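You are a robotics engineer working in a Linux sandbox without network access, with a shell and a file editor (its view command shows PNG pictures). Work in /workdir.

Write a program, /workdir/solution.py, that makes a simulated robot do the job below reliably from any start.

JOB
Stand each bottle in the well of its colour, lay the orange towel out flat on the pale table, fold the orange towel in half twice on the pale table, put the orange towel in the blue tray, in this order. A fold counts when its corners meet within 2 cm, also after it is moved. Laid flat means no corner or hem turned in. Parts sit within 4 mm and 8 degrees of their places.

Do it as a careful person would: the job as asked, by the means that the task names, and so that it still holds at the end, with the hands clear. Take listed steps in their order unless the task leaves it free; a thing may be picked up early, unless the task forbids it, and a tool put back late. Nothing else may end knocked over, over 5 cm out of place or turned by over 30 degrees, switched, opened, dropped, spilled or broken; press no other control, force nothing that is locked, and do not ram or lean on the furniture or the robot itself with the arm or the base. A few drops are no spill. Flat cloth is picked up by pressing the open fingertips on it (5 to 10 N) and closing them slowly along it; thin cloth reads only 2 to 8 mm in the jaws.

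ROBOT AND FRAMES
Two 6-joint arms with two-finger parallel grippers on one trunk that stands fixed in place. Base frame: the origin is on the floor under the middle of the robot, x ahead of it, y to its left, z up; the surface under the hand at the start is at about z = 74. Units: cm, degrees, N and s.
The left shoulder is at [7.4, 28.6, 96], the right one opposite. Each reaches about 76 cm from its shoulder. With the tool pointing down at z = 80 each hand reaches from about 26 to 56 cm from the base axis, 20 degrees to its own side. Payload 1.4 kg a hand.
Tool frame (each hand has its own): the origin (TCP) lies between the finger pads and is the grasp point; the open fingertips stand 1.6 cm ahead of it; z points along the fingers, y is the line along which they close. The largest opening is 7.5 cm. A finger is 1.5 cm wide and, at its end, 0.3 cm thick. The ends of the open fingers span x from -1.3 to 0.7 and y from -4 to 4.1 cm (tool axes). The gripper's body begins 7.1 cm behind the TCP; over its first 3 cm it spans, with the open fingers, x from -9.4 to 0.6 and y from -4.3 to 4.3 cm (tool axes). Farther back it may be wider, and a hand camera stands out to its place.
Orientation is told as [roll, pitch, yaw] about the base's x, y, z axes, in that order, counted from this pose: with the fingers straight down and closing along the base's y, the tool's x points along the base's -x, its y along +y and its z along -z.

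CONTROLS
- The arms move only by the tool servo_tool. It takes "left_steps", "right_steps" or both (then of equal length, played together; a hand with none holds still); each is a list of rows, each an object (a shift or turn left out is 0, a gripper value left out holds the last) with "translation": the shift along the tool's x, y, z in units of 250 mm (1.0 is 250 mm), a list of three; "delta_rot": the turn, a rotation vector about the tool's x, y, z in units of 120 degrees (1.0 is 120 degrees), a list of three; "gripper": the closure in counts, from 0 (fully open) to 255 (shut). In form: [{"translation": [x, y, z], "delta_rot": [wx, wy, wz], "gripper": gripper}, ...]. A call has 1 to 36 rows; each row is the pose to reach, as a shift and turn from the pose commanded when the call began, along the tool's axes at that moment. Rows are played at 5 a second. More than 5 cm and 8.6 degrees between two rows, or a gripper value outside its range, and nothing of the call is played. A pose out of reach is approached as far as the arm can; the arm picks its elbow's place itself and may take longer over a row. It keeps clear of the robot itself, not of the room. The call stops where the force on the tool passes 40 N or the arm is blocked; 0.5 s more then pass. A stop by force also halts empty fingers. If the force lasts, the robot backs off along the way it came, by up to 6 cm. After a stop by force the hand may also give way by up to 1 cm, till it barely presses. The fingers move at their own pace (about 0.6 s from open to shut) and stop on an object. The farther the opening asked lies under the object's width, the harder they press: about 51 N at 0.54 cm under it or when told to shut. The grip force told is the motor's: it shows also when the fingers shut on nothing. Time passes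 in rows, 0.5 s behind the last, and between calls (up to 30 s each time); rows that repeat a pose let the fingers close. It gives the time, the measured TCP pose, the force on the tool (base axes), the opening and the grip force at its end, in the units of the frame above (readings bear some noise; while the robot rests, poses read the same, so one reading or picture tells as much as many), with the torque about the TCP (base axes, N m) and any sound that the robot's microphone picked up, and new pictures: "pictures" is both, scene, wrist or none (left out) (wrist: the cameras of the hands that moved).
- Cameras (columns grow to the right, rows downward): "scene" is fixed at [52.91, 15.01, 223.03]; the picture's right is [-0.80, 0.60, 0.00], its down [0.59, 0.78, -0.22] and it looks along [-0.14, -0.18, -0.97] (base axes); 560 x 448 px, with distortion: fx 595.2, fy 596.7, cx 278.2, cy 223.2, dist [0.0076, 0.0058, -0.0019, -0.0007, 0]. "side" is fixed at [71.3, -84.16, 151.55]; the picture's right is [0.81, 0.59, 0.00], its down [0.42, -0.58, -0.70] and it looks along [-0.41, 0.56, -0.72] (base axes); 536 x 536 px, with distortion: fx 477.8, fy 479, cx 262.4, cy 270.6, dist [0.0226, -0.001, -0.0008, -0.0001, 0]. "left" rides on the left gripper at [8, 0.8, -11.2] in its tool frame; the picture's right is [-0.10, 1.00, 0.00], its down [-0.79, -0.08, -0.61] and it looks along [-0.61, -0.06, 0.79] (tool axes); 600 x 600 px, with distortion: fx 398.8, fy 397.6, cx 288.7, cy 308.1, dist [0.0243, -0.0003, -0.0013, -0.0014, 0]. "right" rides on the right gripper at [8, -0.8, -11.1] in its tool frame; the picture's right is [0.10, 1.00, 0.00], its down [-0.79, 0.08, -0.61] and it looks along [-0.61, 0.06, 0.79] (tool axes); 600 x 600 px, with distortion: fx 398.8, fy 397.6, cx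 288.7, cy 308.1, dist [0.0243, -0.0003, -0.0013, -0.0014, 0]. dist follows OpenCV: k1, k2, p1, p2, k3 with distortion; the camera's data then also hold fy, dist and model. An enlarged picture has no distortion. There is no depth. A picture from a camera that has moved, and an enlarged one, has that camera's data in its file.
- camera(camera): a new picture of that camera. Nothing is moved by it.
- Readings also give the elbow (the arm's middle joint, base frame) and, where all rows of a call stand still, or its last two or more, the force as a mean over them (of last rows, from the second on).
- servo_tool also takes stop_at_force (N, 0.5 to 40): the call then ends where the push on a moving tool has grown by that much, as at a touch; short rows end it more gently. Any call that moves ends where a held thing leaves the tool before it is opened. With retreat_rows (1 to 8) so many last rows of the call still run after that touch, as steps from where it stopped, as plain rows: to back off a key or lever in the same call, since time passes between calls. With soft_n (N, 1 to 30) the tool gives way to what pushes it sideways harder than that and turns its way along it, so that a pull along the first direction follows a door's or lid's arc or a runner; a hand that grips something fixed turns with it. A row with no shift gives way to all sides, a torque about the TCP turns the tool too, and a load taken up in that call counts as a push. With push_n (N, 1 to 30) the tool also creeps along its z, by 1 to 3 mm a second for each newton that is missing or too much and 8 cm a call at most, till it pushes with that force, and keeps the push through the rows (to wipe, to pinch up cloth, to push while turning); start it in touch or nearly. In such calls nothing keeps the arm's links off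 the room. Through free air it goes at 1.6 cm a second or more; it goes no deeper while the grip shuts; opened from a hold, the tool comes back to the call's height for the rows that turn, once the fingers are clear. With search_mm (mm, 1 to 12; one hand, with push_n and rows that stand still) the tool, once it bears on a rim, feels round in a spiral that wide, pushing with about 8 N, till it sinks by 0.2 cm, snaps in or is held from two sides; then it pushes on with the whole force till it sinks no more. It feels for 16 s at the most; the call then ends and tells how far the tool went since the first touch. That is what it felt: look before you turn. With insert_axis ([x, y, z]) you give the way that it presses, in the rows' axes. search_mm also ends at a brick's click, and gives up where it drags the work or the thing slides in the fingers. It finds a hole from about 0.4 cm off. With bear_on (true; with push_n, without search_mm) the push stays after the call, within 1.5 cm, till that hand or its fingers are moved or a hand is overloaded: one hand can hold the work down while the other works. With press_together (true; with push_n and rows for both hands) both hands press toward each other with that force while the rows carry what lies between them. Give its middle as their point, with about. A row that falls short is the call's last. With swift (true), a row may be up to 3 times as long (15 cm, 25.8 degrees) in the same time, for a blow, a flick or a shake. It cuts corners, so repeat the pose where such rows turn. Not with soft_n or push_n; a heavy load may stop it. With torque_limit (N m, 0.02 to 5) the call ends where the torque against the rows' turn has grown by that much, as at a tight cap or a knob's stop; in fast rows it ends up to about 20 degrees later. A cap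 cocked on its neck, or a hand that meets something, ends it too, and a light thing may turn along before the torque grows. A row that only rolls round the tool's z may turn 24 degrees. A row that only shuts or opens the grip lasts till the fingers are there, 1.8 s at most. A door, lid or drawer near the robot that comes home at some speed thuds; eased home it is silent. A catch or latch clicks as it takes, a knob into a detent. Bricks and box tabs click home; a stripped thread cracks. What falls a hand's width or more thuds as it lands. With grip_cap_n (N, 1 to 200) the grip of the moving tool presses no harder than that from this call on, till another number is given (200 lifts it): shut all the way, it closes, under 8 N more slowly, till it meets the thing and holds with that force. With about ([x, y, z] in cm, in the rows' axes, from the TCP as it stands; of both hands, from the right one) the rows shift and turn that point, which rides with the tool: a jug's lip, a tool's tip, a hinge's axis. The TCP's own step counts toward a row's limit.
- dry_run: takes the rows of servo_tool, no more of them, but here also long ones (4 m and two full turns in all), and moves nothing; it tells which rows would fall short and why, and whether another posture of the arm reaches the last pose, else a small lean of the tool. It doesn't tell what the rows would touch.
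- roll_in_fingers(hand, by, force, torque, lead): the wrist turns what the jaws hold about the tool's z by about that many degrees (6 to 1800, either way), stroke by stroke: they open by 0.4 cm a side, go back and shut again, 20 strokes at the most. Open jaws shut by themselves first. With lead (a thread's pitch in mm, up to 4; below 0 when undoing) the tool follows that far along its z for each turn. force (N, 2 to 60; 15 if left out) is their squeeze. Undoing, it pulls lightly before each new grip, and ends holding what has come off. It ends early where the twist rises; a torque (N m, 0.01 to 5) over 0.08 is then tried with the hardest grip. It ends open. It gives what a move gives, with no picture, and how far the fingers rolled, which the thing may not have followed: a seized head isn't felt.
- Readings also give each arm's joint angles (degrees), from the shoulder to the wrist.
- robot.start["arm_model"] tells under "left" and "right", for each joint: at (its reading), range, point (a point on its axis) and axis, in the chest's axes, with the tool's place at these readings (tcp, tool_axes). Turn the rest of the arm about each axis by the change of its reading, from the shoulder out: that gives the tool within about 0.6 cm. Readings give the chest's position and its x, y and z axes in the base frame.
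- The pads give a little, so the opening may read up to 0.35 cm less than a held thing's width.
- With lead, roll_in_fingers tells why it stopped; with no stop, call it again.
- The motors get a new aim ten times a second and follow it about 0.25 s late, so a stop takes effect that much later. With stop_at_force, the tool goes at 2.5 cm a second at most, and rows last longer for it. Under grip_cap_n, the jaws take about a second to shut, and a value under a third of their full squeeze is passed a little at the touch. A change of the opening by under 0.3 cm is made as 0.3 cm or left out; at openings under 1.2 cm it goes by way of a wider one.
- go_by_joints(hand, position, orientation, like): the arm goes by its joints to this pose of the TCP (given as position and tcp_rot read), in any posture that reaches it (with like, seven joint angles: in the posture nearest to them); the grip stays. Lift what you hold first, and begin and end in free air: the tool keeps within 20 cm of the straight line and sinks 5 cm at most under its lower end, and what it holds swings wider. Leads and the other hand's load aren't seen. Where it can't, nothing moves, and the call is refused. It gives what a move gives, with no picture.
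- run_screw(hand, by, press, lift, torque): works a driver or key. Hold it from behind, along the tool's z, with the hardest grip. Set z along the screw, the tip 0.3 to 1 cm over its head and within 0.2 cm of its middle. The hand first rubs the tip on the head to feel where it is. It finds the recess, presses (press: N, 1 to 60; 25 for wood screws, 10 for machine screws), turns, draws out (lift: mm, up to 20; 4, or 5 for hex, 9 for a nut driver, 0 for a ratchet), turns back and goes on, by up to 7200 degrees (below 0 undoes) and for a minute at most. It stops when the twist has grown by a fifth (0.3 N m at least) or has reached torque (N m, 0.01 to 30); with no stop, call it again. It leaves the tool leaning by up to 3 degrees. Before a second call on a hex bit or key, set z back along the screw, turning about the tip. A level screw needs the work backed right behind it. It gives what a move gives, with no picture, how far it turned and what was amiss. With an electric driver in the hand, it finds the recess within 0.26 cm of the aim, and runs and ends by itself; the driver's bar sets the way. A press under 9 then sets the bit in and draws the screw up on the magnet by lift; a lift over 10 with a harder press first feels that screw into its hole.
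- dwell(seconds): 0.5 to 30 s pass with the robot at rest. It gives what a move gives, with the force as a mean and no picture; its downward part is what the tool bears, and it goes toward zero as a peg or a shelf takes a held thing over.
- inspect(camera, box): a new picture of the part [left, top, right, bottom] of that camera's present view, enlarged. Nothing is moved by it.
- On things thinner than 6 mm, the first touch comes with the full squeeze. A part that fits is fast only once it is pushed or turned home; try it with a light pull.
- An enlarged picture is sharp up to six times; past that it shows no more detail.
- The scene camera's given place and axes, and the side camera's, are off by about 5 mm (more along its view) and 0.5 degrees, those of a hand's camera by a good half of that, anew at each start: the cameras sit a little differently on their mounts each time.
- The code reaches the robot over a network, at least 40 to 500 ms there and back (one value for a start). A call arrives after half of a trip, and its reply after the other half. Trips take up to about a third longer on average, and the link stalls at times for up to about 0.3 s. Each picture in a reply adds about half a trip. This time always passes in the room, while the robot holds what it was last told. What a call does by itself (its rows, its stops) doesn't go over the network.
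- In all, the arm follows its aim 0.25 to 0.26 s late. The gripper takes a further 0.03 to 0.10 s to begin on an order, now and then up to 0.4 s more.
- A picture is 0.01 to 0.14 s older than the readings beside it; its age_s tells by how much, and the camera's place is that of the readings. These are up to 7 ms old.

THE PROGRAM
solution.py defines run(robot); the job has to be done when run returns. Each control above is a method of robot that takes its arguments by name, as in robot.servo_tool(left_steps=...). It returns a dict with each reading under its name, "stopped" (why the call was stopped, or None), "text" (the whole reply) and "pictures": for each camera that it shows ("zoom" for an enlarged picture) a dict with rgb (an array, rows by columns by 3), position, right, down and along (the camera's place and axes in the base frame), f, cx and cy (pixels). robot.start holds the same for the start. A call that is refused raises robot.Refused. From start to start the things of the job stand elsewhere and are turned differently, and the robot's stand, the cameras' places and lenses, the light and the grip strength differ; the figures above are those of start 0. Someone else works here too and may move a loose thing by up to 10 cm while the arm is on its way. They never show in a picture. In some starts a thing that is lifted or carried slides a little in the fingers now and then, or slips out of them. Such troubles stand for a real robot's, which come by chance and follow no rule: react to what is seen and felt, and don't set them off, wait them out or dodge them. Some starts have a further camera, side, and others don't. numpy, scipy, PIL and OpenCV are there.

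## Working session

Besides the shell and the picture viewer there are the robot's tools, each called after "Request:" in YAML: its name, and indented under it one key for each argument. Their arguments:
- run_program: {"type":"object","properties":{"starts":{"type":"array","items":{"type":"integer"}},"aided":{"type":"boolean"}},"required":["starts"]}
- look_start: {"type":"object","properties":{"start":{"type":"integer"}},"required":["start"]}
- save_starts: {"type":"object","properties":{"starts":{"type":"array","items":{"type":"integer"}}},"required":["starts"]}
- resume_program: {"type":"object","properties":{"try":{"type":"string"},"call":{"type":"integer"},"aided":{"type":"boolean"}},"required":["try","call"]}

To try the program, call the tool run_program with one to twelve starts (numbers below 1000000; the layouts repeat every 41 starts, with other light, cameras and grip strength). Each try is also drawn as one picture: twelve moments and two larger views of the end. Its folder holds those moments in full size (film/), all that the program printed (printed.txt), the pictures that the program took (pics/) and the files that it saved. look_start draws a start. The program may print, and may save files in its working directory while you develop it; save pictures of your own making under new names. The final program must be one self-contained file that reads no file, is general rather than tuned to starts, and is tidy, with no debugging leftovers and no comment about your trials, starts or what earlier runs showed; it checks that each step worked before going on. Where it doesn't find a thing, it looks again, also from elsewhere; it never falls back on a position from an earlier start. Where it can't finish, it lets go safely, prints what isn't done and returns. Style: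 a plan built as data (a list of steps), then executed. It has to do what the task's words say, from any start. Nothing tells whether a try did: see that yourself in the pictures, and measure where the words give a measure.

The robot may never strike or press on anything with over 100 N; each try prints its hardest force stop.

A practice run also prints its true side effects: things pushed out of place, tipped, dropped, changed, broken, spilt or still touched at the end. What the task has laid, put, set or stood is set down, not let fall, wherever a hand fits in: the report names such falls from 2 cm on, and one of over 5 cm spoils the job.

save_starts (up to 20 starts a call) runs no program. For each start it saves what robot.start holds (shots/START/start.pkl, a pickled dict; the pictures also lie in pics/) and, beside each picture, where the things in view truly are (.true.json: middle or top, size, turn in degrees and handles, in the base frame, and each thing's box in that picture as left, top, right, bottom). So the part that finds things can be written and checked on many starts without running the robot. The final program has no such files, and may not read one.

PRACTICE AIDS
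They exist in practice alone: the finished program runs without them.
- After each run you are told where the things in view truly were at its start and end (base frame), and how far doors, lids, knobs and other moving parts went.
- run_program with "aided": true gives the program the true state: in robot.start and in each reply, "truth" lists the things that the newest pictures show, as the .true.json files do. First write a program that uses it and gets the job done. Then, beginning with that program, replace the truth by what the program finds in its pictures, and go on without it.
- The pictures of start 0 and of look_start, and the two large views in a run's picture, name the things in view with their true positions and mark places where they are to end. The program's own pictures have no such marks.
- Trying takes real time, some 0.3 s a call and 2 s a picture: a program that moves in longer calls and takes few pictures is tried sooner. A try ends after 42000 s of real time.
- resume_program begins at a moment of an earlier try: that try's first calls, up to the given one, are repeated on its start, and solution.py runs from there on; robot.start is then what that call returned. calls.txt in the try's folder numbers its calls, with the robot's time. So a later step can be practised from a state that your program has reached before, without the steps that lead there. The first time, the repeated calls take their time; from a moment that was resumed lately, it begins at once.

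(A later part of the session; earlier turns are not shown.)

```bash
cd /workdir; cat src/p2_reach.py src/p6_towel_see.py src/dbg.py
```

```text
# ---------------------------------------------------------------- reaching past things

Box = namedtuple("Box", "pose half rounding")


def ball(centre, radius):
    return Box(Pose(centre, np.eye(3)), np.zeros(3), radius)


def box_distance(box, points):
    over = np.abs(local(box.pose, points)) - box.half
    return norm(np.maximum(over, 0)) + np.minimum(over.max(-1), 0) - box.rounding


# The plate that bears the arms, the mast between them, and the unseen corner behind the left one.
OWN_BODY = [Box(frame([0, 0, 82.5], 0), np.array([16.7, 60, 3.7]), 0),
            Box(frame([-6, 0, 125], 0), np.array([4, 3, 40]), 2),
            Box(frame([-20, 46, 120], 0), np.array([20, 6, 30]), 0)]
ARM_RADIUS = 4.6
# Distance from the fingertip, and the finger's breadth and thickness there.
FINGER_SHAPE = [(0.15, 1.5, 0.3), (1, 1.9, 0.45), (2, 2.4, 0.7), (3, 3.5, 1), (4, 4.8, 1.4),
                (5.5, 7, 2.2)]
# Balls (x, y, z, radius) for the gripper's body, its motor, the wrist and the camera.
HAND_BULK = ([(x, y, -7.4, 1.5) for x in (-0.8, -4.4, -8) for y in (-3.1, 0, 3.1)]
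             + [(-4.4, 0, -11.5, 3.3), (*WRIST, 3.5), (4, 0, -11.5, 1.5), (8.9, 0, -12.3, 2.3)])
# A few large balls for the room that the hands leave each other.
HAND_ROOM = [(0, 0, -1, 3.5), (-4.8, 0, -7.5, 8.3), (*WRIST, 4), (8.9, 0, -12.3, 4.2)]


def hand_balls(opening=None):
    """Balls that stand for a hand; without an opening, for shut fingers and only coarsely."""
    if opening is None:
        return [(0, 0, 0.6, 1), (-1, 0, -3, 2.2)] + HAND_BULK
    return [(0.7 - thick / 2 - share * (broad - thick), side * (opening + thick) / 2,
             FINGERTIP[2] - back, thick / 2) for back, broad, thick in FINGER_SHAPE
            for share in (0, 0.5, 1) for side in (-1, 1)] + HAND_BULK


def arm_balls(hand, poses, balls):
    """Centres and radii of a hand's balls in these poses, and of seven more for the forearm."""
    balls = np.array(balls, float)
    elbow, end, motor, _ = skeleton(hand, inverse(hand, poses))
    centres = poses.p[..., None, :] + balls[:, :3] @ np.swapaxes(poses.R, -1, -2)
    return (np.concatenate([centres, motor[..., None, :], np.linspace(end, elbow, 6, axis=-2)], -2),
            np.r_[balls[:, 3], [3.8] * 7])


def clearance(hand, poses, obstacles, opening=None, other=None):
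    """For each pose, the least gap to the table, the obstacles, the robot and the other hand."""
    centres, radii = arm_balls(hand, poses, hand_balls(opening))
    gaps = [box_distance(box, centres) - radii for box in OWN_BODY + obstacles]
    gaps.append((centres[..., 2] - TABLE_Z - radii)[..., -7 - len(HAND_BULK):])
    near = centres[..., :-7, :] - shoulder(hand)
    for link in (centres[..., -1:, :] - shoulder(hand), -10 * UP):
        share = np.clip((near * link).sum(-1) / (link * link).sum(-1), 0, 1)
        gaps.append(norm(near - share[..., None] * link) - ARM_RADIUS - radii[:-7])
    if other is not None:
        centres, radii = arm_balls(hand, poses, HAND_ROOM)
        others, sizes = arm_balls(opposite(hand), other, HAND_ROOM)
        gaps.append((norm(centres[..., None, :] - others) - sizes).min(-1) - radii)
    return np.min([gap.min(-1) for gap in gaps], axis=0)


def opposite(hand):
    return "right" if hand == "left" else "left"


def tightness(gap):
    return np.where(gap > 0.15, 5 * np.clip(1 - gap / 2.5, 0, 1) ** 2, np.inf)


def awkwardness(rig, hand, poses, obstacles, opening=None, other=None):
    """A cost for each pose that rises near obstacles and the joints' ends, to infinity."""
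    slack = rig.arms[hand].slack(poses)
    cost = np.where(slack > 1.5, 4 * np.clip(1 - slack / 14, 0, 1) ** 2, np.inf)
    fit = np.isfinite(cost)
    if fit.any():
        cost[fit] += tightness(clearance(hand, chosen(poses, fit), obstacles, opening, other))
    return cost


def swing(hand, a, b, count):
    """Waypoints from pose a to pose b, with all joints turning evenly."""
    return [forward(hand, q)
            for q in np.linspace(inverse(hand, a), inverse(hand, b), count + 1)[1:]]


def route(rig, hand, goal, obstacles):
    """Six waypoints that take a raised hand to a raised goal, clear of the obstacles."""
    arm = rig.arms[hand]
    straight = arm.between(arm.aim, goal, np.arange(1, 7) / 6)
    ends = inverse(hand, stacked([arm.aim, goal]))
    ways = [swing(hand, arm.aim, goal, 6), [chosen(straight, k) for k in range(6)]]
    for facing in (-20 * HANDS[hand], ends[:, 0].mean()):
        ahead = forward(hand, [facing, 12, 96, 62, 0, ends[:, 5].mean()])
        ways.append(swing(hand, arm.aim, ahead, 3) + swing(hand, ahead, goal, 3))

    def risk(way):
        poses = stacked([pose for a, b in zip([arm.aim] + way, way) for pose in swing(hand, a, b, 2)])
        room = np.minimum(clearance(hand, poses, obstacles, arm.opening),
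                          3 + poses.p[:, 2] - min(arm.aim.p[2], goal.p[2], TRAVEL_Z + 3))
        return round(np.sum(np.maximum(1.5 - room, 0) ** 3))

    return min(ways, key=risk)


def approach(rig, goals, obstacles, **options):
    """Take raised hands to raised goals: together, or else one after the other."""
    def ways(hands):
        return {hand: route(rig, hand, goals[hand], obstacles) for hand in hands}

    def astray(hand):
        return norm(rig.arms[hand].pose.p - goals[hand].p) > 2

    stopped = rig.move(ways(goals), **options)
    if stopped == OUT_OF_REACH and len(goals) > 1:
        for hand in (*goals, *goals):
            stopped = rig.move(ways([hand]), **options)
    for hand in filter(astray, goals):
        stopped = stopped or rig.move({hand: [goals[hand]]}, **options)
    if stopped or any(map(astray, goals)):
        raise Trouble(stopped or "the arms are in each other's way")


def descend(rig, hand, goal, tolerance):
    """Ease a hand straight down to its goal."""
    above = rig.arms[hand].pose.p[2] - goal.p[2]
    if above > 2:
        rig.go(hand, *(shifted(goal, z * UP) for z in (0.6 * above, 1.2, 0)))
    rig.settle(hand, goal, tolerance)


def raise_hands(rig, obstacles, hands=tuple(HANDS)):
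    """Draw low hands up to the height at which they pass over everything."""
    ways = {}
    for hand in hands:
        arm = rig.arms[hand]
        rise = TRAVEL_Z - placed(arm.aim, FINGERTIP)[2]
        if rise > 1:
            shift = at_height(combinations((-6, -3, 0, 3, 6), (-6, -3, 0, 3, 6)).T, rise)
            turns = np.tile(arm.aim.R, (len(shift), 1, 1))
            cost = norm(shift[:, :2]) + sum(np.minimum(awkwardness(
                rig, hand, Pose(arm.aim.p + share * shift, turns), obstacles, arm.opening), 30)
                for share in (0.3, 0.6, 1))
            ways[hand] = [shifted(arm.aim, shift[cost.argmin()])]
    if ways and rig.move(ways):
        for hand, way in ways.items():
            rig.move({hand: way})


# Joint angles that hold an arm over the robot's own plate, or folded back behind it.
RESTING = {
    "left": [(-60, -3, 103, 70, 0, 0), (-85, -3, 103, 70, 0, 0), (-6, -55, 135, -60, 0, 0)],
    "right": [(-50, -3, 103, 70, 0, 0), (-90, -3, 103, 70, 0, 0), (-115, -3, 103, 70, 0, 0)],
}


def make_way(rig, hand, obstacles):
    """Rest a raised hand on its own side, unless it is there already."""
    if HANDS[hand] * rig.arms[hand].pose.p[1] < 25:
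        rest = max(RESTING[hand], key=lambda q: -abs(q[0] - 40 * HANDS[hand]))
        approach(rig, {hand: forward(hand, rest)}, obstacles)


def hidden_by(hand, pose, eye, points):
    """Which points an arm in this pose hides from the eye."""
    centres, radii = arm_balls(hand, pose, hand_balls())
    centres = np.vstack([centres, np.linspace(centres[-1], shoulder(hand), 6)]) - eye
    widths = np.arcsin(np.minimum((np.r_[radii, [ARM_RADIUS] * 6] + 1.5) / norm(centres), 1))
    return (unit(points - eye) @ unit(centres).T > np.cos(widths)).any(-1)


def behind_arms(rig, points):
    return np.any([hidden_by(hand, arm.pose, rig.scene.pose.p, points)
                   for hand, arm in rig.arms.items()], axis=0)


def clear_view(rig, points, obstacles, hands=tuple(HANDS)):
    """Rest those arms that hide any of these points from the scene camera; they must be raised."""
    ways = {}
    for hand in hands:
        now = inverse(hand, rig.arms[hand].aim)
        best = min([now] + RESTING[hand], key=lambda q: 1e-4 * np.abs(now - q).max()
                   + hidden_by(hand, forward(hand, q), rig.scene.pose.p, points).mean())
        if best is not now:
            ways[hand] = route(rig, hand, forward(hand, best), obstacles)
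    if ways:
        rig.travel(ways)


# ---------------------------------------------------------------- seeing the towel

TOWEL_LENGTH, TOWEL_WIDTH, LAYER = 44.8, 29.8, 0.6
# Points of the outline, anticlockwise and a quarter of a cm apart, and which of them are truly
# the towel's edge rather than that of the picture or of an arm.
Outline = namedtuple("Outline", "points sure")
# inward halves the corner; flaw is near 0 where it is square and sharp, with straight sides.
Corner = namedtuple("Corner", "point inward angle flaw")
# Corners and sides run anticlockwise from the near left; ragged is the outline's distance from them.
Sheet = namedtuple("Sheet", "pose corners sides ragged")


def find_towel(view, hidden, height=LAYER):
    """The towel's outline in a view; hidden tells which points of the table cannot be seen."""
    orange = coloured(view, "orange")
    parts = patches(morph(mask_from_above(view, orange, TABLE), cv2.MORPH_OPEN, 3), 900)
    if not parts:
        raise Trouble("the orange towel is not in sight")
    extent = TABLE.point(np.argwhere(parts[0]))
    grid = Grid(extent.min(0) - 5, extent.max(0) + 5, 0.08)
    mask = morph(mask_from_above(view, orange, grid, TABLE_Z + 0.7 * height), cv2.MORPH_OPEN, 2)
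    contours = cv2.findContours(mask.astype(np.uint8), cv2.RETR_EXTERNAL, cv2.CHAIN_APPROX_NONE)[0]
    points = smoothed(grid.point(max(contours, key=cv2.contourArea)[:, 0, ::-1]), 2)
    along = np.r_[0, np.cumsum(norm(np.diff(points, axis=0)))]
    points = np.stack([np.interp(np.arange(0, along[-1], 0.25), along, v) for v in points.T], -1)
    beside = points + 0.7 * unit(np.cross(np.roll(points, -2, 0) - np.roll(points, 2, 0), UP))
    on_wood = minimum_filter1d(sample(wooden(view), view.pixel(beside)), 7, mode="wrap") > 0.9
    return Outline(points, view.shows(points, 4) & (on_wood | ~hidden(points)))


def smoothed(loop, sigma):
    return gaussian_filter1d(loop, sigma, axis=0, mode="wrap")


def area_within(points):
    return np.cross(points, np.roll(points, -1, 0))[:, 2].sum() / 2


def find_corners(outline):
    """All places where the outline juts out."""
    loop = smoothed(outline.points, 1.2)
    near, middle, far = (np.array([np.roll(loop, -k, 0), np.roll(loop, k, 0)]) for k in (4, 10, 16))
    sides = unit(far - near)
    angle = (bearing(sides[1]) - bearing(sides[0])) % 360
    bent = norm(np.cross(middle - near, sides)).sum(0)
    blunt = norm(np.cross(outline.points - near, sides)).sum(0)
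    flaw = ((angle - 88) / 15) ** 2 + (bent / 0.2) ** 2 + (np.maximum(blunt - 0.25, 0) / 0.3) ** 2
    jut = (bearing(middle[1] - loop) - bearing(middle[0] - loop)) % 360
    peaks = ((jut == minimum_filter1d(jut, 21, mode="wrap")) & (jut < 155)
             & minimum_filter1d(outline.sure, 17, mode="wrap"))
    inward = unit(np.cross(UP, middle[0] - middle[1]))
    return [Corner(outline.points[k], inward[k], angle[k], flaw[k]) for k in np.flatnonzero(peaks)]


def sight_lowest(view):
    """The line of sight to the lowest point of the hanging towel, if that is in view."""
    mask = morph(coloured(view, "orange"), cv2.MORPH_OPEN, 3)
    for part in patches(mask, 1500):
        rays = unit(view.ray(np.argwhere(part)[:, ::-1]))
        if rays[:, 2].max() > 0.4:
            dbg_lowest(view, mask, unit(rays[rays[:, 2] < rays[:, 2].min() + 0.015].mean(0)))  #dbg
            return view.pose.p, unit(rays[rays[:, 2] < rays[:, 2].min() + 0.015].mean(0))
    return None


def crossing(sights, guess):
    """The point nearest to lines of sight, and by how much they miss it; guess settles what they leave open."""
    def misses(point):
        return np.array([np.cross(point - eye, ray) for eye, ray in sights])

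    point = least_squares(lambda point: np.append(misses(point), 0.06 * (point - guess)[:2]), guess).x
    return point, norm(misses(point)).max()


def edge_between(left, right):
    """A frame in the middle of an edge, with its y toward the left end."""
    return frame(at_height((left + right) / 2, TABLE_Z), bearing(left - right) - 90)


def fit_sheet(outline):
    """The four-sided figure that is nearest to an outline."""
    facing = (cv2.minAreaRect(outline.points[:, :2].astype(np.float32))[2] + 45) % 90 - 45
    corners = outline.points[(outline.points @ heading(facing + 135 + 90 * np.arange(4)).T).argmax(0)]
    sides = np.roll(corners, -1, 0) - corners
    inside = np.cross(unit(sides), outline.points[:, None] - corners)[..., 2].min(1)
    facing = bearing(sides[1] - sides[3] + np.cross(UP, sides[0] - sides[2]))
    return Sheet(frame(corners.mean(0), facing), corners, norm(sides), abs(inside).max())


def find_far_edge(outline, near, width):
    """The frame of the edge that stays on the table while the one at near is lifted."""
    points = outline.points[outline.sure]
    points = points[local(near, points)[:, 0] > 12]
    if len(points) < 40:
        raise Trouble("the towel's far edge is not in sight")
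    guess = Pose(placed(near, [np.percentile(local(near, points)[:, 0], 85), 0, 0]), near.R)
    points = points[local(guess, points)[:, 0] > -9]
    spread = np.array([5, 2, 0, 0, 0, 8])

    def misses(values):
        seen = local(moved(guess, values * spread), points)
        return np.r_[np.maximum(seen[:, 0], abs(seen[:, 1]) - width / 2) / 0.3, values]

    return moved(guess, spread * least_squares(misses, np.zeros(6), loss="soft_l1").x)


def find_crease(outline, far, width, depths):
    """How much farther than depths a crease lies from the far edge, at its left and right end."""
    x, y = local(far, outline.points[outline.sure])[:, :2].T
    behind = -x - np.interp(-y, [-width / 2, width / 2], depths)
    along = (abs(behind) < 3) & (abs(y) < width / 2 - 2)
    if along.sum() < 16:
        return np.zeros(2)

    def misses(line):
        return np.r_[(line[0] + line[1] * y - behind)[along] / 0.3, line[1] / 0.01]

    middle, slope = least_squares(misses, [0, 0], loss="soft_l1").x
    dbg("crease", along.sum(), middle + slope * width * np.array([0.5, -0.5]))  #dbg
    return middle + slope * width * np.array([0.4, -0.4])



# ---- development only
import pickle, traceback, sys, time
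np.set_printoptions(precision=2, suppress=True, linewidth=220)
_LOG = open('log.txt', 'w', buffering=1)
_S = dict(n=0, t=0, truth={}, views=0, last=None)
def _f(x): return round(float(x), 2) if isinstance(x, (float, np.floating)) else x
def dbg(*a): print('[%d %.0fs]' % (_S['n'], _S['t']), *map(_f, a), file=_LOG)
def dbg_move(rig, hand, goal, reply, options):
    arm = rig.arms[hand]
    dbg('   mv', hand[0], 'tip', arm.tip, 'err', arm.read.p - goal.p, norm(turn_vector(goal.R.T @ arm.read.R)), 'F', arm.force, 'w', arm.opening, options or '', reply['stopped'] or '',
        [l for l in reply['text'].split('\n') if not l.startswith(('left_', 'right_', 'chest', 'time', 'left joints', 'right joints', 'stopped in'))] or '')
def dbg_view(rig, view, name):
    _S['views'] += 1
    view.id = _S['n']
    with open('views.pkl', 'ab') as f:
        pickle.dump(dict(n=_S['n'], name=name, jpg=cv2.imencode('.jpg', view.rgb, [1, 97, cv2.IMWRITE_JPEG_SAMPLING_FACTOR, cv2.IMWRITE_JPEG_SAMPLING_FACTOR_444])[1], K=view.K, pose=tuple(view.pose), balance=view.balance, truth=dict(_S['truth']),
                         tools={h: tuple(a.pose) for h, a in rig.arms.items()}, openings={h: a.opening for h, a in rig.arms.items()}), f)
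def dbg_img(name, rgb): cv2.imwrite('d%03d_%s.jpg' % (_S['n'], name), np.ascontiguousarray(rgb[..., ::-1]))
def truth(name): return _S['truth'].get(name)
def _take_truth(reply):
    for t in reply.get('truth') or []: _S['truth'][t['name']] = t
_call = Rig.call
def _logged(self, control, **k):
    _S['n'] += 1
    reply = _call(self, control, **k)
    _S['t'] = reply.get('time', _S['t']); _S['last'] = reply
    _take_truth(reply)
    return reply
Rig.call = _logged
def save_cal(rig):
    pickle.dump(dict(errors={h: a.errors for h, a in rig.arms.items()}, scene=tuple(rig.scene.pose), balance=rig.balance), open('cal.pkl', 'wb'))
def dbg_bottle(view, mask, pose, room):
    im = view.rgb.copy(); im[morph(mask, cv2.MORPH_GRADIENT, 1) & mask] = (0, 255, 255)
    cv2.polylines(im, [cv2.convexHull(np.round(view.pixel(placed(pose, BOTTLE))).astype(np.int32))], True, (255, 0, 255), 1)
    for w in WELLS: cv2.polylines(im, [np.round(np.clip(view.pixel(placed(room.holder.pose, w + circle(2.125))), -9000, 9000)).astype(np.int32)], True, (0, 0, 0), 1)
    dbg_img('b', im)

def _true_towel():
    t = truth('orange towel')
    if not t: return ''
    c = np.array(t['own_corners'])
    return ('TRUE', c.ravel(), 'top', t['top_z'], 'open', t['lies_open'], 'gaps03,12,01,23', np.array([norm((c[a] - c[b])[:2]) for a, b in ((0, 3), (1, 2), (0, 1), (2, 3))]))
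def dbg_towel(room):
    s = fit_sheet(room.towel)
    dbg('TOWEL area', area_within(room.towel.points), 'at', s.pose.p[:2], bearing(s.pose.R[:, 0]), 'sides', s.sides, 'ragged', s.ragged, 'flaws', [round(c.flaw, 1).item() for c in find_corners(room.towel)])
    dbg('     ', *_true_towel())
PICS = False
def dbg_side(rig, r=24):
    if not PICS or _S.get('side') is False: return
    try:
        if 'side' not in _S: _S['side'] = rig.call('camera', camera='side')['pictures']['side']
        p = np.mean([rig.arms[h].tip for h in holding(rig) or HANDS], axis=0); p[2] = (p[2] + 74) / 2
        v = View.of(_S['side']); px = v.pixel(p + circle(r)); c = px.mean(0); s = max(np.ptp(px, axis=0).max() / 2, 45)
        c = np.clip(c, s, np.array(v.rgb.shape[1::-1]) - s)
        dbg_img('side', rig.call('inspect', camera='side', box=[int(c[0] - s), int(c[1] - s), int(c[0] + s), int(c[1] + s)])['pictures']['zoom']['rgb'])
        dbg('     ', *_true_towel())
    except Trouble: _S['side'] = False
def dbg_hold(rig, side=False):
    if not PICS: return
    for h in holding(rig): rig.hand_view(h)
    if side: dbg_side(rig, 18)
    else: dbg('     ', *_true_towel())
CAP = 900
class Capped(Exception): pass
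def dbg_cap():
    if _S['t'] > CAP: raise Capped
_run, _calibrate = run, calibrate
def calibrate(rig, room): _calibrate(rig, room); save_cal(rig)
def run(robot):
    _take_truth(robot.start)
    try: _run(robot)
    except Capped: print('capped')
def dbg_lowest(view, mask, ray):
    im = view.rgb.copy(); im[morph(mask, cv2.MORPH_GRADIENT, 1) & mask] = (0, 255, 255)
    cv2.circle(im, tuple(int(v) for v in view.pixel(view.pose.p + 20 * ray)), 9, (255, 0, 255), 2)
    dbg_img('low', im[::-1, ::-1])
```

```bash
cd /workdir; cat src/p4_see.py src/p3_calibrate.py
```

```text
# ---------------------------------------------------------------- seeing rigid things

COLOURS = ("red", "purple", "yellow", "blue", "green")
# Hue, its tolerance and the least saturation, on logarithmic colour ratios.
HUES = {"red": (8, 20, 0.55), "purple": (-55, 25, 0.33), "yellow": (85, 13, 0.6),
        "blue": (-138, 26, 0.25), "green": (135, 22, 0.55), "orange": (49, 19, 0.52),
        "pale blue": (-157, 14, 0.22)}
TABLE = Grid((12, -85), (88, 64), 0.25)
BENCH = Grid((13, -12), (64, 64), 0.125)
DIRECTIONS = circle(1, count=36)[:, :2].T

BOTTLE_RADIUS, BOTTLE_HEIGHT = 1.45, 8.0
BOTTLE = np.vstack([circle(1.3), circle(1.42, 0.15), circle(1.42, 5.8), circle(0.83, 7.95)])
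HOLDER_SIZE, BOARD_SIZE, TRAY_SIZE = np.array([[24.4, 5.6, 2.8], [26, 19, 0.9], [33, 24, 3.5]])
BOARD_Z = TABLE_Z + BOARD_SIZE[2]
WELLS = np.outer(np.arange(-2, 3), [4.8, 0, 0])
RING_RADIUS, WELL_DEPTH = 1.91, 2.3
TRAY = np.vstack([corner + circle(2.2, z) for corner in rectangle(*TRAY_SIZE[:2] - 4.4)
                  for z in (2.0, TRAY_SIZE[2])])

# The pose of the holder's top face, and the place on it of each colour's well.
Holder = namedtuple("Holder", "pose wells")


def tint(view):
    return -np.diff(np.log(blurred(view.rgb, 0.7) * view.balance + 8), axis=-1) - [0.04, 0.08]


def coloured(view, colour):
    hue, tolerance, least = HUES[colour]
    tints = tint(view)
    return (abs(wrapped(bearing(tints) - hue)) < tolerance) & (norm(tints) > least)


def mask_from_above(view, mask, grid, z=TABLE_Z):
    return view.from_above(mask.astype(np.float32), grid, z) > 0.5


def broad_patches(view, colour):
    """Where a scene view shows more of a colour than a bottle has, with a margin."""
    broad = morph(mask_from_above(view, coloured(view, colour), TABLE), cv2.MORPH_ERODE, 9)
    return sample(morph(broad, cv2.MORPH_DILATE, 18), TABLE.pixel(view.table_points())) > 0.5


def wooden(view):
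    tints = tint(view)
    return ((abs(bearing(tints) - 65) < 25) & (abs(norm(tints) - 0.33) < 0.2)
            & (view.rgb[..., 1] * view.balance[1] > 55))


def moved(pose, change):
    """A pose that is shifted along the base's axes and turned about its own."""
    return Pose(pose.p + change[:3], pose.R @ turn_by(change[3:]))


def fit_outline(view, mask, shape, guess, spread, hidden=None):
    """The misfit and the pose at which a convex shape has the outline of the mask.

    spread tells how far each of the pose's six values may be from the guess.
    """
    outline = cv2.convexHull(np.argwhere(mask)[:, ::-1])[:, 0]
    seen = outline @ DIRECTIONS
    unseen = view.rgb.max(-1) == 0 if hidden is None else hidden | (view.rgb.max(-1) == 0)
    unseen[[0, -1]] = unseen[:, [0, -1]] = True
    cut_off = sample(morph(unseen, cv2.MORPH_DILATE, 3), outline[seen.argmax(0)]) > 0
    scale = norm(guess.p - view.pose.p) / view.K[0, 0]

    def misses(values):
        points = placed(moved(guess, values * spread), shape)
        over = (view.pixel(points) @ DIRECTIONS).max(0) - seen.max(0) - 0.3
        return np.where(cut_off, np.minimum(over, 0), over)

    values = least_squares(lambda v: np.r_[misses(v) / 1.5, v], np.zeros(6), loss="soft_l1",
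                           max_nfev=25).x
    return scale * np.sqrt(np.mean(misses(values) ** 2)), moved(guess, values * spread)


def ring_masks(view, grid, z):
    """For each colour, its thin traces on a grid."""
    masks = [mask_from_above(view, coloured(view, colour), grid, z) for colour in COLOURS]
    radius = round(0.45 / grid.step)
    return [mask & ~morph(morph(mask, cv2.MORPH_ERODE, radius), cv2.MORPH_DILATE, radius + 2)
            for mask in masks]


def find_holder(view):
    top = BOARD_Z + HOLDER_SIZE[2]
    off_ring = abs(norm(Grid.around([0, 0], 2.7, BENCH.step).points(0)) - RING_RADIUS)
    kernel = (off_ring < 0.25) / np.sum(off_ring < 0.25)
    rings = np.stack([cv2.filter2D(mask.astype(np.float32), -1, kernel)
                      for mask in ring_masks(view, BENCH, top)], -1)
    best = rings.max(-1)
    middles = BENCH.point(np.c_[np.unravel_index(np.argsort(-best, None)[:400], best.shape)], top)
    rows = middles[:, None, None] + WELLS @ turn_by(-np.arange(180)[:, None] * UP)
    scores = sample(best, BENCH.pixel(rows).reshape(len(middles), -1, 2)).reshape(-1, 5).sum(-1)
    if scores.max() < 1.0:
        raise Trouble("the bottle holder is not in sight")
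    row = rows.reshape(-1, 5, 3)[scores.argmax()]
    order = linear_sum_assignment(-sample(rings, BENCH.pixel(row)))[1]
    wells = {COLOURS[k]: well for k, well in zip(order, WELLS)}
    return fit_holder(view, Holder(frame(row[2], bearing(row[4] - row[0])), wells))


def fit_holder(view, holder):
    """The holder where this view shows its rings, which must be near where they are expected."""
    grid = Grid.around(holder.pose.p, 13.5, 0.06)
    spread = np.array([0.7, 0.7, 0.25, 1.0, 2.0, 2.0])
    traces = [grid.point(np.argwhere(mask)[::3], holder.pose.p[2])
              for mask in ring_masks(view, grid, holder.pose.p[2])]
    wells = np.repeat([holder.wells[colour] for colour in COLOURS], list(map(len, traces)), axis=0)
    rays = np.vstack(traces) - view.pose.p

    def off_ring(values):
        pose = moved(holder.pose, values * spread)
        eye, slopes = local(pose, view.pose.p), rays @ pose.R
        return norm(eye - slopes * eye[2] / slopes[:, 2:] - wells) - RING_RADIUS

    values = np.zeros(6)
    for band in (1.2, 0.6, 0.35):
        near = abs(off_ring(values)) < band
        if near.sum() < 250:
            raise Trouble("the bottle holder is not where it was")
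        weights = near * 40 / norm(rays)
        values = least_squares(lambda v: np.r_[weights * off_ring(v), v], values).x
    if near.sum() < 0.75 * np.sum(abs(off_ring(values)) < 0.8):
        raise Trouble("the bottle holder is not where it was")
    dbg("holder fit", near.sum(), np.sum(abs(off_ring(values)) < 0.8), off_ring(values)[near].std(), values * spread)  #dbg
    return holder._replace(pose=moved(holder.pose, values * spread))


def bottle_mask(view, colour, holder, region, barred=False):
    """What a view shows of a bottle within the hull of some points, without its well's ring."""
    mask = coloured(view, colour) & (hull_mask(view.rgb.shape, view.pixel(region)) > barred)
    well = holder.wells[colour]
    scale = view.K[0, 0] / norm(placed(holder.pose, well) - view.pose.p)
    marks = np.vstack([well + circle(2.7), well + rectangle(4, 5.6) - 2.5 * UP])
    mask &= (~hull_mask(mask.shape, view.pixel(placed(holder.pose, marks)))
             | morph(mask, cv2.MORPH_OPEN, int(np.ceil(0.33 * scale))))
    scale = view.K[0, 0] / norm(np.mean(region, axis=0) - view.pose.p)
    parts = patches(mask, 0.25 * scale ** 2)
    if not parts or parts[0].sum() < 2 * scale ** 2:
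        raise Trouble(f"the {colour} bottle is not in sight")
    apart = cv2.distanceTransform((~parts[0]).astype(np.uint8), cv2.DIST_L2, 3) / scale
    return np.any([part for part in parts if apart[part].min() < 2.9], axis=0)


def lying_pose(spot, facing):
    return Pose(spot + BOTTLE_RADIUS * UP - BOTTLE_HEIGHT / 2 * heading(facing),
                turn_by(np.multiply.outer(facing, UP)) @ turn("y", 90))


def stands(bottle):
    return bottle.R[2, 2] > 0.7


def refit_bottle(view, mask, guess, hidden=None):
    """Fit a resting bottle, which can only be shifted and turned on what bears it."""
    spread = np.array([3, 3, 0, 0 if stands(guess) else 30, 0, 0])
    return fit_outline(view, mask, BOTTLE, guess, spread, hidden)


def shows_seated(view, room, colour):
    top = placed(room.over_well(colour, -WELL_DEPTH), np.vstack([circle(1, 6.1), circle(0.6, 7.5)]))
    return sample(coloured(view, colour), view.pixel(top)).mean() > 0.7


def find_bottle(view, room, colour):
    """The pose of a bottle: its origin is the middle of its bottom, and z points to its cap."""
    if shows_seated(view, room, colour):
        return room.over_well(colour, -WELL_DEPTH)
    region = placed(room.wall, rectangle(90, 100) + [0, -50.1, 2])
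    mask = bottle_mask(view, colour, room.holder, region, broad_patches(view, "pale blue"))
    middle = np.argwhere(mask).mean(0)[::-1]
    foot = view.point(middle, BOARD_Z + 3.8)
    trace = view.point(np.argwhere(mask)[:, ::-1], TABLE_Z + BOTTLE_RADIUS)
    along = bearing(np.linalg.eigh(np.cov(trace.T))[1][:, 2])
    foot, spot = (at_height(point, room.ground(point)) for point in (foot, trace.mean(0)))
    guesses = [frame(foot, 0), lying_pose(spot, along), lying_pose(spot, along + 180)]
    others = np.any([coloured(view, other) for other in COLOURS if other != colour], axis=0)
    fits = [refit_bottle(view, mask, guess, others) for guess in guesses]
    pose = min(fits, key=lambda fit: fit[0])[1]
    level = room.ground(placed(pose, 3 * UP)) + BOTTLE_RADIUS * (not stands(pose))
    misfit, pose = refit_bottle(view, mask, Pose(at_height(pose.p, level), pose.R), others)
    dbg("bottle", colour, [round(fit[0], 2) for fit in fits], pose.p, pose.R[:, 2])  #dbg
    if misfit > 0.65:
        raise Trouble(f"the {colour} bottle cannot be made out")
    return pose


def find_board(view, holder):
    """The pose of the board under the holder, from its four faint edges."""
    grid = Grid.around(holder.pose.p, 38, 0.2)
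    bare = morph(mask_from_above(view, wooden(view), grid, BOARD_Z), cv2.MORPH_ERODE, 3)
    shades = np.dstack([np.log(view.rgb.mean(2) + 8), 3 * tint(view)]).astype(np.float32)
    shades = blurred(view.from_above(shades, grid, BOARD_Z), 1.0)
    slopes = [bare[..., None] * np.clip(np.gradient(shades, axis=k), -0.03, 0.03) for k in (0, 1)]
    cells = np.round(BOARD_SIZE[:2] / grid.step).astype(int)
    offsets = grid.points(0) - at_height(holder.pose.p, 0)
    candidates = []
    for yaw in np.arange(0, 180, 2):
        R = turn("z", yaw)
        pixels = grid.pixel(holder.pose.p + offsets @ R.T)
        score = -9.0 * (norm(offsets) > 20)
        for k, window in enumerate([(cells[1], 1), (1, cells[0])]):
            across = sample(R[0, k] * slopes[0] + R[1, k] * slopes[1], pixels)
            edge = np.sqrt(norm(cv2.blur(across, window)))
            score += np.roll(edge, cells[k] // 2, k) + np.roll(edge, -cells[k] // 2, k)
        middle = holder.pose.p + R @ offsets.reshape(-1, 3)[score.argmax()]
        candidates.append((score.max(), Pose(at_height(middle, TABLE_Z), R)))
    return max(candidates, key=lambda candidate: candidate[0])[1]


def find_wall(view):
    """A frame at the table's left end, where a wall stands; its y points into the wall."""
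    wood = morph(mask_from_above(view, wooden(view), TABLE), cv2.MORPH_OPEN, 3)
    top = (patches(wood) or [wood])[0]
    rows = np.arange(30, 200, 5)
    ends = TABLE.point(np.c_[rows, top.shape[1] - top[rows, ::-1].argmax(1)])
    lines = [frame(end, facing) for end in ends for facing in range(-4, 5)]

    def support(line):
        beyond = local(line, ends)[:, 1]
        return np.sum(abs(beyond) < 0.3) - 2 * np.sum(beyond > 1)

    return max(lines, key=support)


def find_tray(view, hidden):
    region = hull_mask(view.rgb.shape, view.pixel(TABLE.corners()))
    scale = view.K[0, 0] / (view.pose.p[2] - TABLE_Z)
    parts = patches(morph(coloured(view, "pale blue") & region, cv2.MORPH_OPEN, 2), 12 * scale ** 2)
    if not parts or parts[0].sum() < 80 * scale ** 2:
        raise Trouble("the blue tray is not in sight")
    # An arm or the towel may cut the tray's picture in pieces.
    middles = [np.argwhere(part).mean(0) / scale for part in parts]
    mask = np.any([part for part, at in zip(parts, middles) if norm(at - middles[0]) < 32], axis=0)
    trace = view.point(np.argwhere(mask)[:, ::-1], TABLE_Z + TRAY_SIZE[2])
    middle, _, yaw = cv2.minAreaRect(trace[:, :2].astype(np.float32))
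    misfit, pose = min((fit_outline(view, mask, TRAY, frame(at_height(middle, TABLE_Z), facing),
                                    np.array([20, 20, 0, 0, 0, 60]), hidden | coloured(view, "orange"))
                        for facing in (0, yaw, yaw + 90)), key=lambda fit: fit[0])
    dbg("tray", misfit, pose.p, bearing(pose.R[:, 0]))  #dbg
    if misfit > 0.8:
        raise Trouble("the blue tray cannot be made out")
    return frame(pose.p, (bearing(pose.R[:, 0]) + 90) % 180 - 90)


def slab(pose, size, rounding=0.0):
    return Box(shifted(pose, size[2] / 2 * UP), size / 2 - rounding, rounding)


class Room:
    """Where the rigid things were last seen."""

    def __init__(self):
        self.wall = self.board = self.tray = self.holder = self.held = self.towel = None
        self.tray_shift, self.misses, self.laid, self.packet_facing = 0.0, 0, None, 0.0
        self.bottles, self.tries, self.calibrated, self.lead = {}, Counter(), False, "right"
        self.cloth = np.zeros((0, 3))

    def off_towel(self, points):
        return np.min(norm(points[:, None] - self.cloth), axis=1, initial=99)

    def ground(self, point):
        on_board = np.all(abs(local(self.board, point))[..., :2] < BOARD_SIZE[:2] / 2 + 0.7, -1)
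        return np.where(on_board, BOARD_Z, TABLE_Z)

    def over_well(self, colour, height, facing=0):
        pose, wells = self.holder
        return Pose(placed(pose, wells[colour] + height * UP), pose.R @ turn("z", facing))

    def seated(self, colour):
        bottle = self.bottles.get(colour)
        return bool(bottle and norm(bottle.p - self.over_well(colour, -WELL_DEPTH).p) < 0.7)

    def obstacles(self, but=()):
        boxes = {colour: Box(Pose(placed(bottle, 4 * UP), bottle.R), 2.8 * UP, BOTTLE_RADIUS)
                 for colour, bottle in self.bottles.items()}
        if self.wall:
            boxes["wall"] = slab(shifted(self.wall, [0, 5, -10]), np.array([200, 10, 200]))
        if self.holder:
            boxes["holder"] = slab(shifted(self.holder.pose, -HOLDER_SIZE[2] * UP), HOLDER_SIZE)
        if self.board:
            boxes["board"] = slab(self.board, BOARD_SIZE)
        if self.tray:
            boxes["tray"] = slab(self.tray, TRAY_SIZE, 0.5)
        return [box for name, box in boxes.items() if name not in but]


# ---------------------------------------------------------------- calibration

GRAIN_GRID = Grid((16, -45), (88, 55), 0.125)
WOOD = np.array([170.0, 140.0, 98.0])
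# Reach from the shoulder, swing toward the middle, height, lean and spin of the hands.
CALIBRATION_STATIONS = [(29, 30, 94, -5, 55), (41, 20, 91, -6, 45), (57, 15, 95, 35, -10),
                        (42, 18, 92, 15, -65), (31, 15, 96, 10, -20)]


def wood_grain(view, reach=300.0):
    """The bare table in a view from above: its grain, where that shows, and its colour."""
    flat = view.from_above(view.rgb, GRAIN_GRID).astype(np.float32)
    soft = blurred(flat, 1.5) + 1
    red, yellow = np.log(soft[..., 0] / soft[..., 1]), np.log(soft[..., 1] / soft[..., 2])
    bare = (soft[..., 1] > 25) & (red > 0.03) & (red < 0.5) & (yellow > 0.12) & (yellow < 0.85)
    bare &= hull_mask(bare.shape, GRAIN_GRID.pixel(view.pose.p + circle(reach)))
    if bare.sum() < 100:
        return 0 * red, bare, None
    bare &= (abs(red - np.median(red[bare])) < 0.1) & (abs(yellow - np.median(yellow[bare])) < 0.2)
    colour = np.median(soft[bare], axis=0)
    bare = morph(bare, cv2.MORPH_ERODE, 3)

    def mean(image, sigma):
        return blurred(image * bare, sigma) / (blurred(bare, sigma) + 1e-4)

    light = np.log(flat.mean(2) + 5)
    grain = mean(light, 0.9) - mean(light, 3)
    return bare * grain / np.sqrt(mean(grain ** 2, 5) + 1e-5), bare, colour


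def match_grain(chart, view, search):
    """Pairs of table points: where the view puts a patch of grain, and where the chart has it."""
    half = 20
    grain, bare, _ = wood_grain(view, 1.5 * (view.pose.p[2] - TABLE_Z))
    usable = cv2.blur((bare & (chart != 0)).astype(np.float32), (2 * half + 1,) * 2) > 0.75
    wide = half + search
    pairs = []
    for i, j in itertools.product(*(range(wide, n - wide, 24) for n in chart.shape)):
        if not usable[i, j]:
            continue
        score = cv2.matchTemplate(chart[i - wide:i + wide + 1, j - wide:j + wide + 1],
                                  grain[i - half:i + half + 1, j - half:j + half + 1],
                                  cv2.TM_CCOEFF_NORMED)
        a, b = np.unravel_index(score.argmax(), score.shape)
        if score[a, b] > 0.4 and min(a, b) > 0 and max(a, b) < 2 * search:
            fine = [0.5 * (s[0] - s[2]) / (s[0] - 2 * s[1] + s[2] - 1e-9)
                    for s in (score[a - 1:a + 2, b], score[a, b - 1:b + 2])]
            pairs.append([(i, j), (i + a - search + fine[0], j + b - search + fine[1])])
    return GRAIN_GRID.point(np.reshape(pairs, (-1, 2, 2)))


def locate_camera(chart, view):
    """The pose at which a hand camera's view fits the chart of the grain, or None."""
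    view = View(view.rgb, view.K, view.pose)
    for search, tolerance, share in ((40, 0.3, 0.0), (10, 0.15, 0.3), (4, 0.15, 0.55)):
        pairs = match_grain(chart, view, search)
        if len(pairs) < 10:
            return None
        H, agree = cv2.findHomography(pairs[:, 0, :2], pairs[:, 1, :2], cv2.RANSAC, tolerance)
        if H is None or agree.sum() < max(8 + 20 * share, share * len(pairs)):
            return None
        pairs = pairs[agree[:, 0] > 0]

        def misfit(change):
            rays = (pairs[:, 0] - view.pose.p) @ turn_by(change[3:]).T
            eye = view.pose.p + change[:3]
            miss = eye + rays * (TABLE_Z - eye[2]) / rays[:, 2:] - pairs[:, 1]
            return np.r_[miss[:, :2].ravel() / 0.04, change / [1, 1, 1, 3, 3, 3]]

        change = least_squares(misfit, np.zeros(6), loss="soft_l1").x
        view.pose = Pose(view.pose.p + change[:3], turn_by(change[3:]) @ view.pose.R)
    return view.pose


def recharted(pose, change):
    """A pose after the chart is shifted, turned and scaled (in per cent) on the table."""
    middle, R = np.array([45.0, 0.0, TABLE_Z]), turn("z", change[2])
    return Pose(middle + (pose.p - middle) @ R.T * (1 + change[3] / 100) + at_height(change, 0),
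                R @ pose.R)


def fit_errors(rig, sightings):
    """Set the arms' errors from (read tool pose, seen camera pose) pairs; gives the chart's."""
    known = {hand: [stacked(poses) for poses in zip(*pairs)]
             for hand, pairs in sightings.items() if pairs}

    def misfit(values):
        terms = [values[:4] / [1.8, 1.8, 1.3, 0.6]]
        for (hand, arm), errors in zip(rig.arms.items(), values[4:].reshape(2, -1)):
            terms.append((errors - USUAL_ERRORS) / ERROR_SPREAD)
            if hand in known:
                model = arm.camera_pose(known[hand][0], errors)
                seen = recharted(known[hand][1], values[:4])
                miss = np.c_[(seen.p - model.p) / 0.1,
                             turn_vector(seen.R @ model.R.transpose(0, 2, 1)) / 0.22]
                terms.append((miss / (1 + (norm(miss)[:, None] / 6) ** 2) ** 0.3).ravel())
        return np.concatenate(terms)

    values = np.concatenate([np.zeros(4)] + [arm.errors for arm in rig.arms.values()])
    values = least_squares(misfit, values, max_nfev=15).x
    for arm, errors in zip(rig.arms.values(), values[4:].reshape(2, -1)):
        arm.errors = errors
    dbg("calibration", [len(s) for s in sightings.values()], values[:4], "cost", np.sum(misfit(values) ** 2))  #dbg
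    return values[:4]


def chart_table(rig):
    """The grain of the table as the scene camera sees it."""
    tiles = [wood_grain(rig.look_around(np.array([x, y, TABLE_Z]), 24))
             for x, y in itertools.product((38, 66), (-15, 22))]
    colours = [colour for _, _, colour in tiles if colour is not None]
    if not colours:
        raise Trouble("the table is not in the picture")
    rig.balance["scene"] = WOOD / np.mean(colours, axis=0)
    cover = np.maximum(sum(bare.astype(int) for _, bare, _ in tiles), 1)
    return (sum(grain for grain, _, _ in tiles) / cover).astype(np.float32)


def calibrate(rig, room):
    """Find how the arms and the cameras truly lie, and the cameras' colour casts."""
    rig.travel({hand: [Pose(np.clip(arm.aim.p, [0, -30, 96], [60, 30, 130]), arm.aim.R)]
                for hand, arm in rig.arms.items()})
    clear_view(rig, Grid((26, -30), (70, 35), 6).points(), [])
    chart = chart_table(rig)
    sightings, colours = {hand: [] for hand in HANDS}, {hand: [] for hand in HANDS}
    change = np.zeros(4)
    for visit, (reach, inward, z, lean, spin) in enumerate(2 * CALIBRATION_STATIONS):
        again = visit >= len(CALIBRATION_STATIONS)
        if again and min(map(len, sightings.values())) >= 4:
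            break
        approach(rig, {hand: Pose(at_height(shoulder(hand) + (reach + 2 * again)
                                            * heading(-side * inward), z),
                                  attitude(-side * inward, lean) @ turn("z", -side * spin))
                       for hand, side in HANDS.items()}, [], opening=0.0, rest=1)
        for hand, arm in rig.arms.items():
            view = rig.hand_view(hand)
            view.pose = recharted(view.pose, -change)
            seen = locate_camera(chart, view)
            if seen is not None and norm(turn_vector(seen.R @ view.pose.R.T)) < 12:
                sightings[hand].append((arm.read, seen))
                colours[hand].append(wood_grain(view, 45)[2])
        change = fit_errors(rig, sightings)
    if min(map(len, sightings.values())) < 2:
        raise Trouble("the hand cameras could not be matched to the scene camera")
    rig.scene.pose = recharted(rig.scene.pose, change)
    for hand in HANDS:
        rig.balance[hand] = WOOD / np.median(colours[hand], axis=0)
    room.calibrated = True
```

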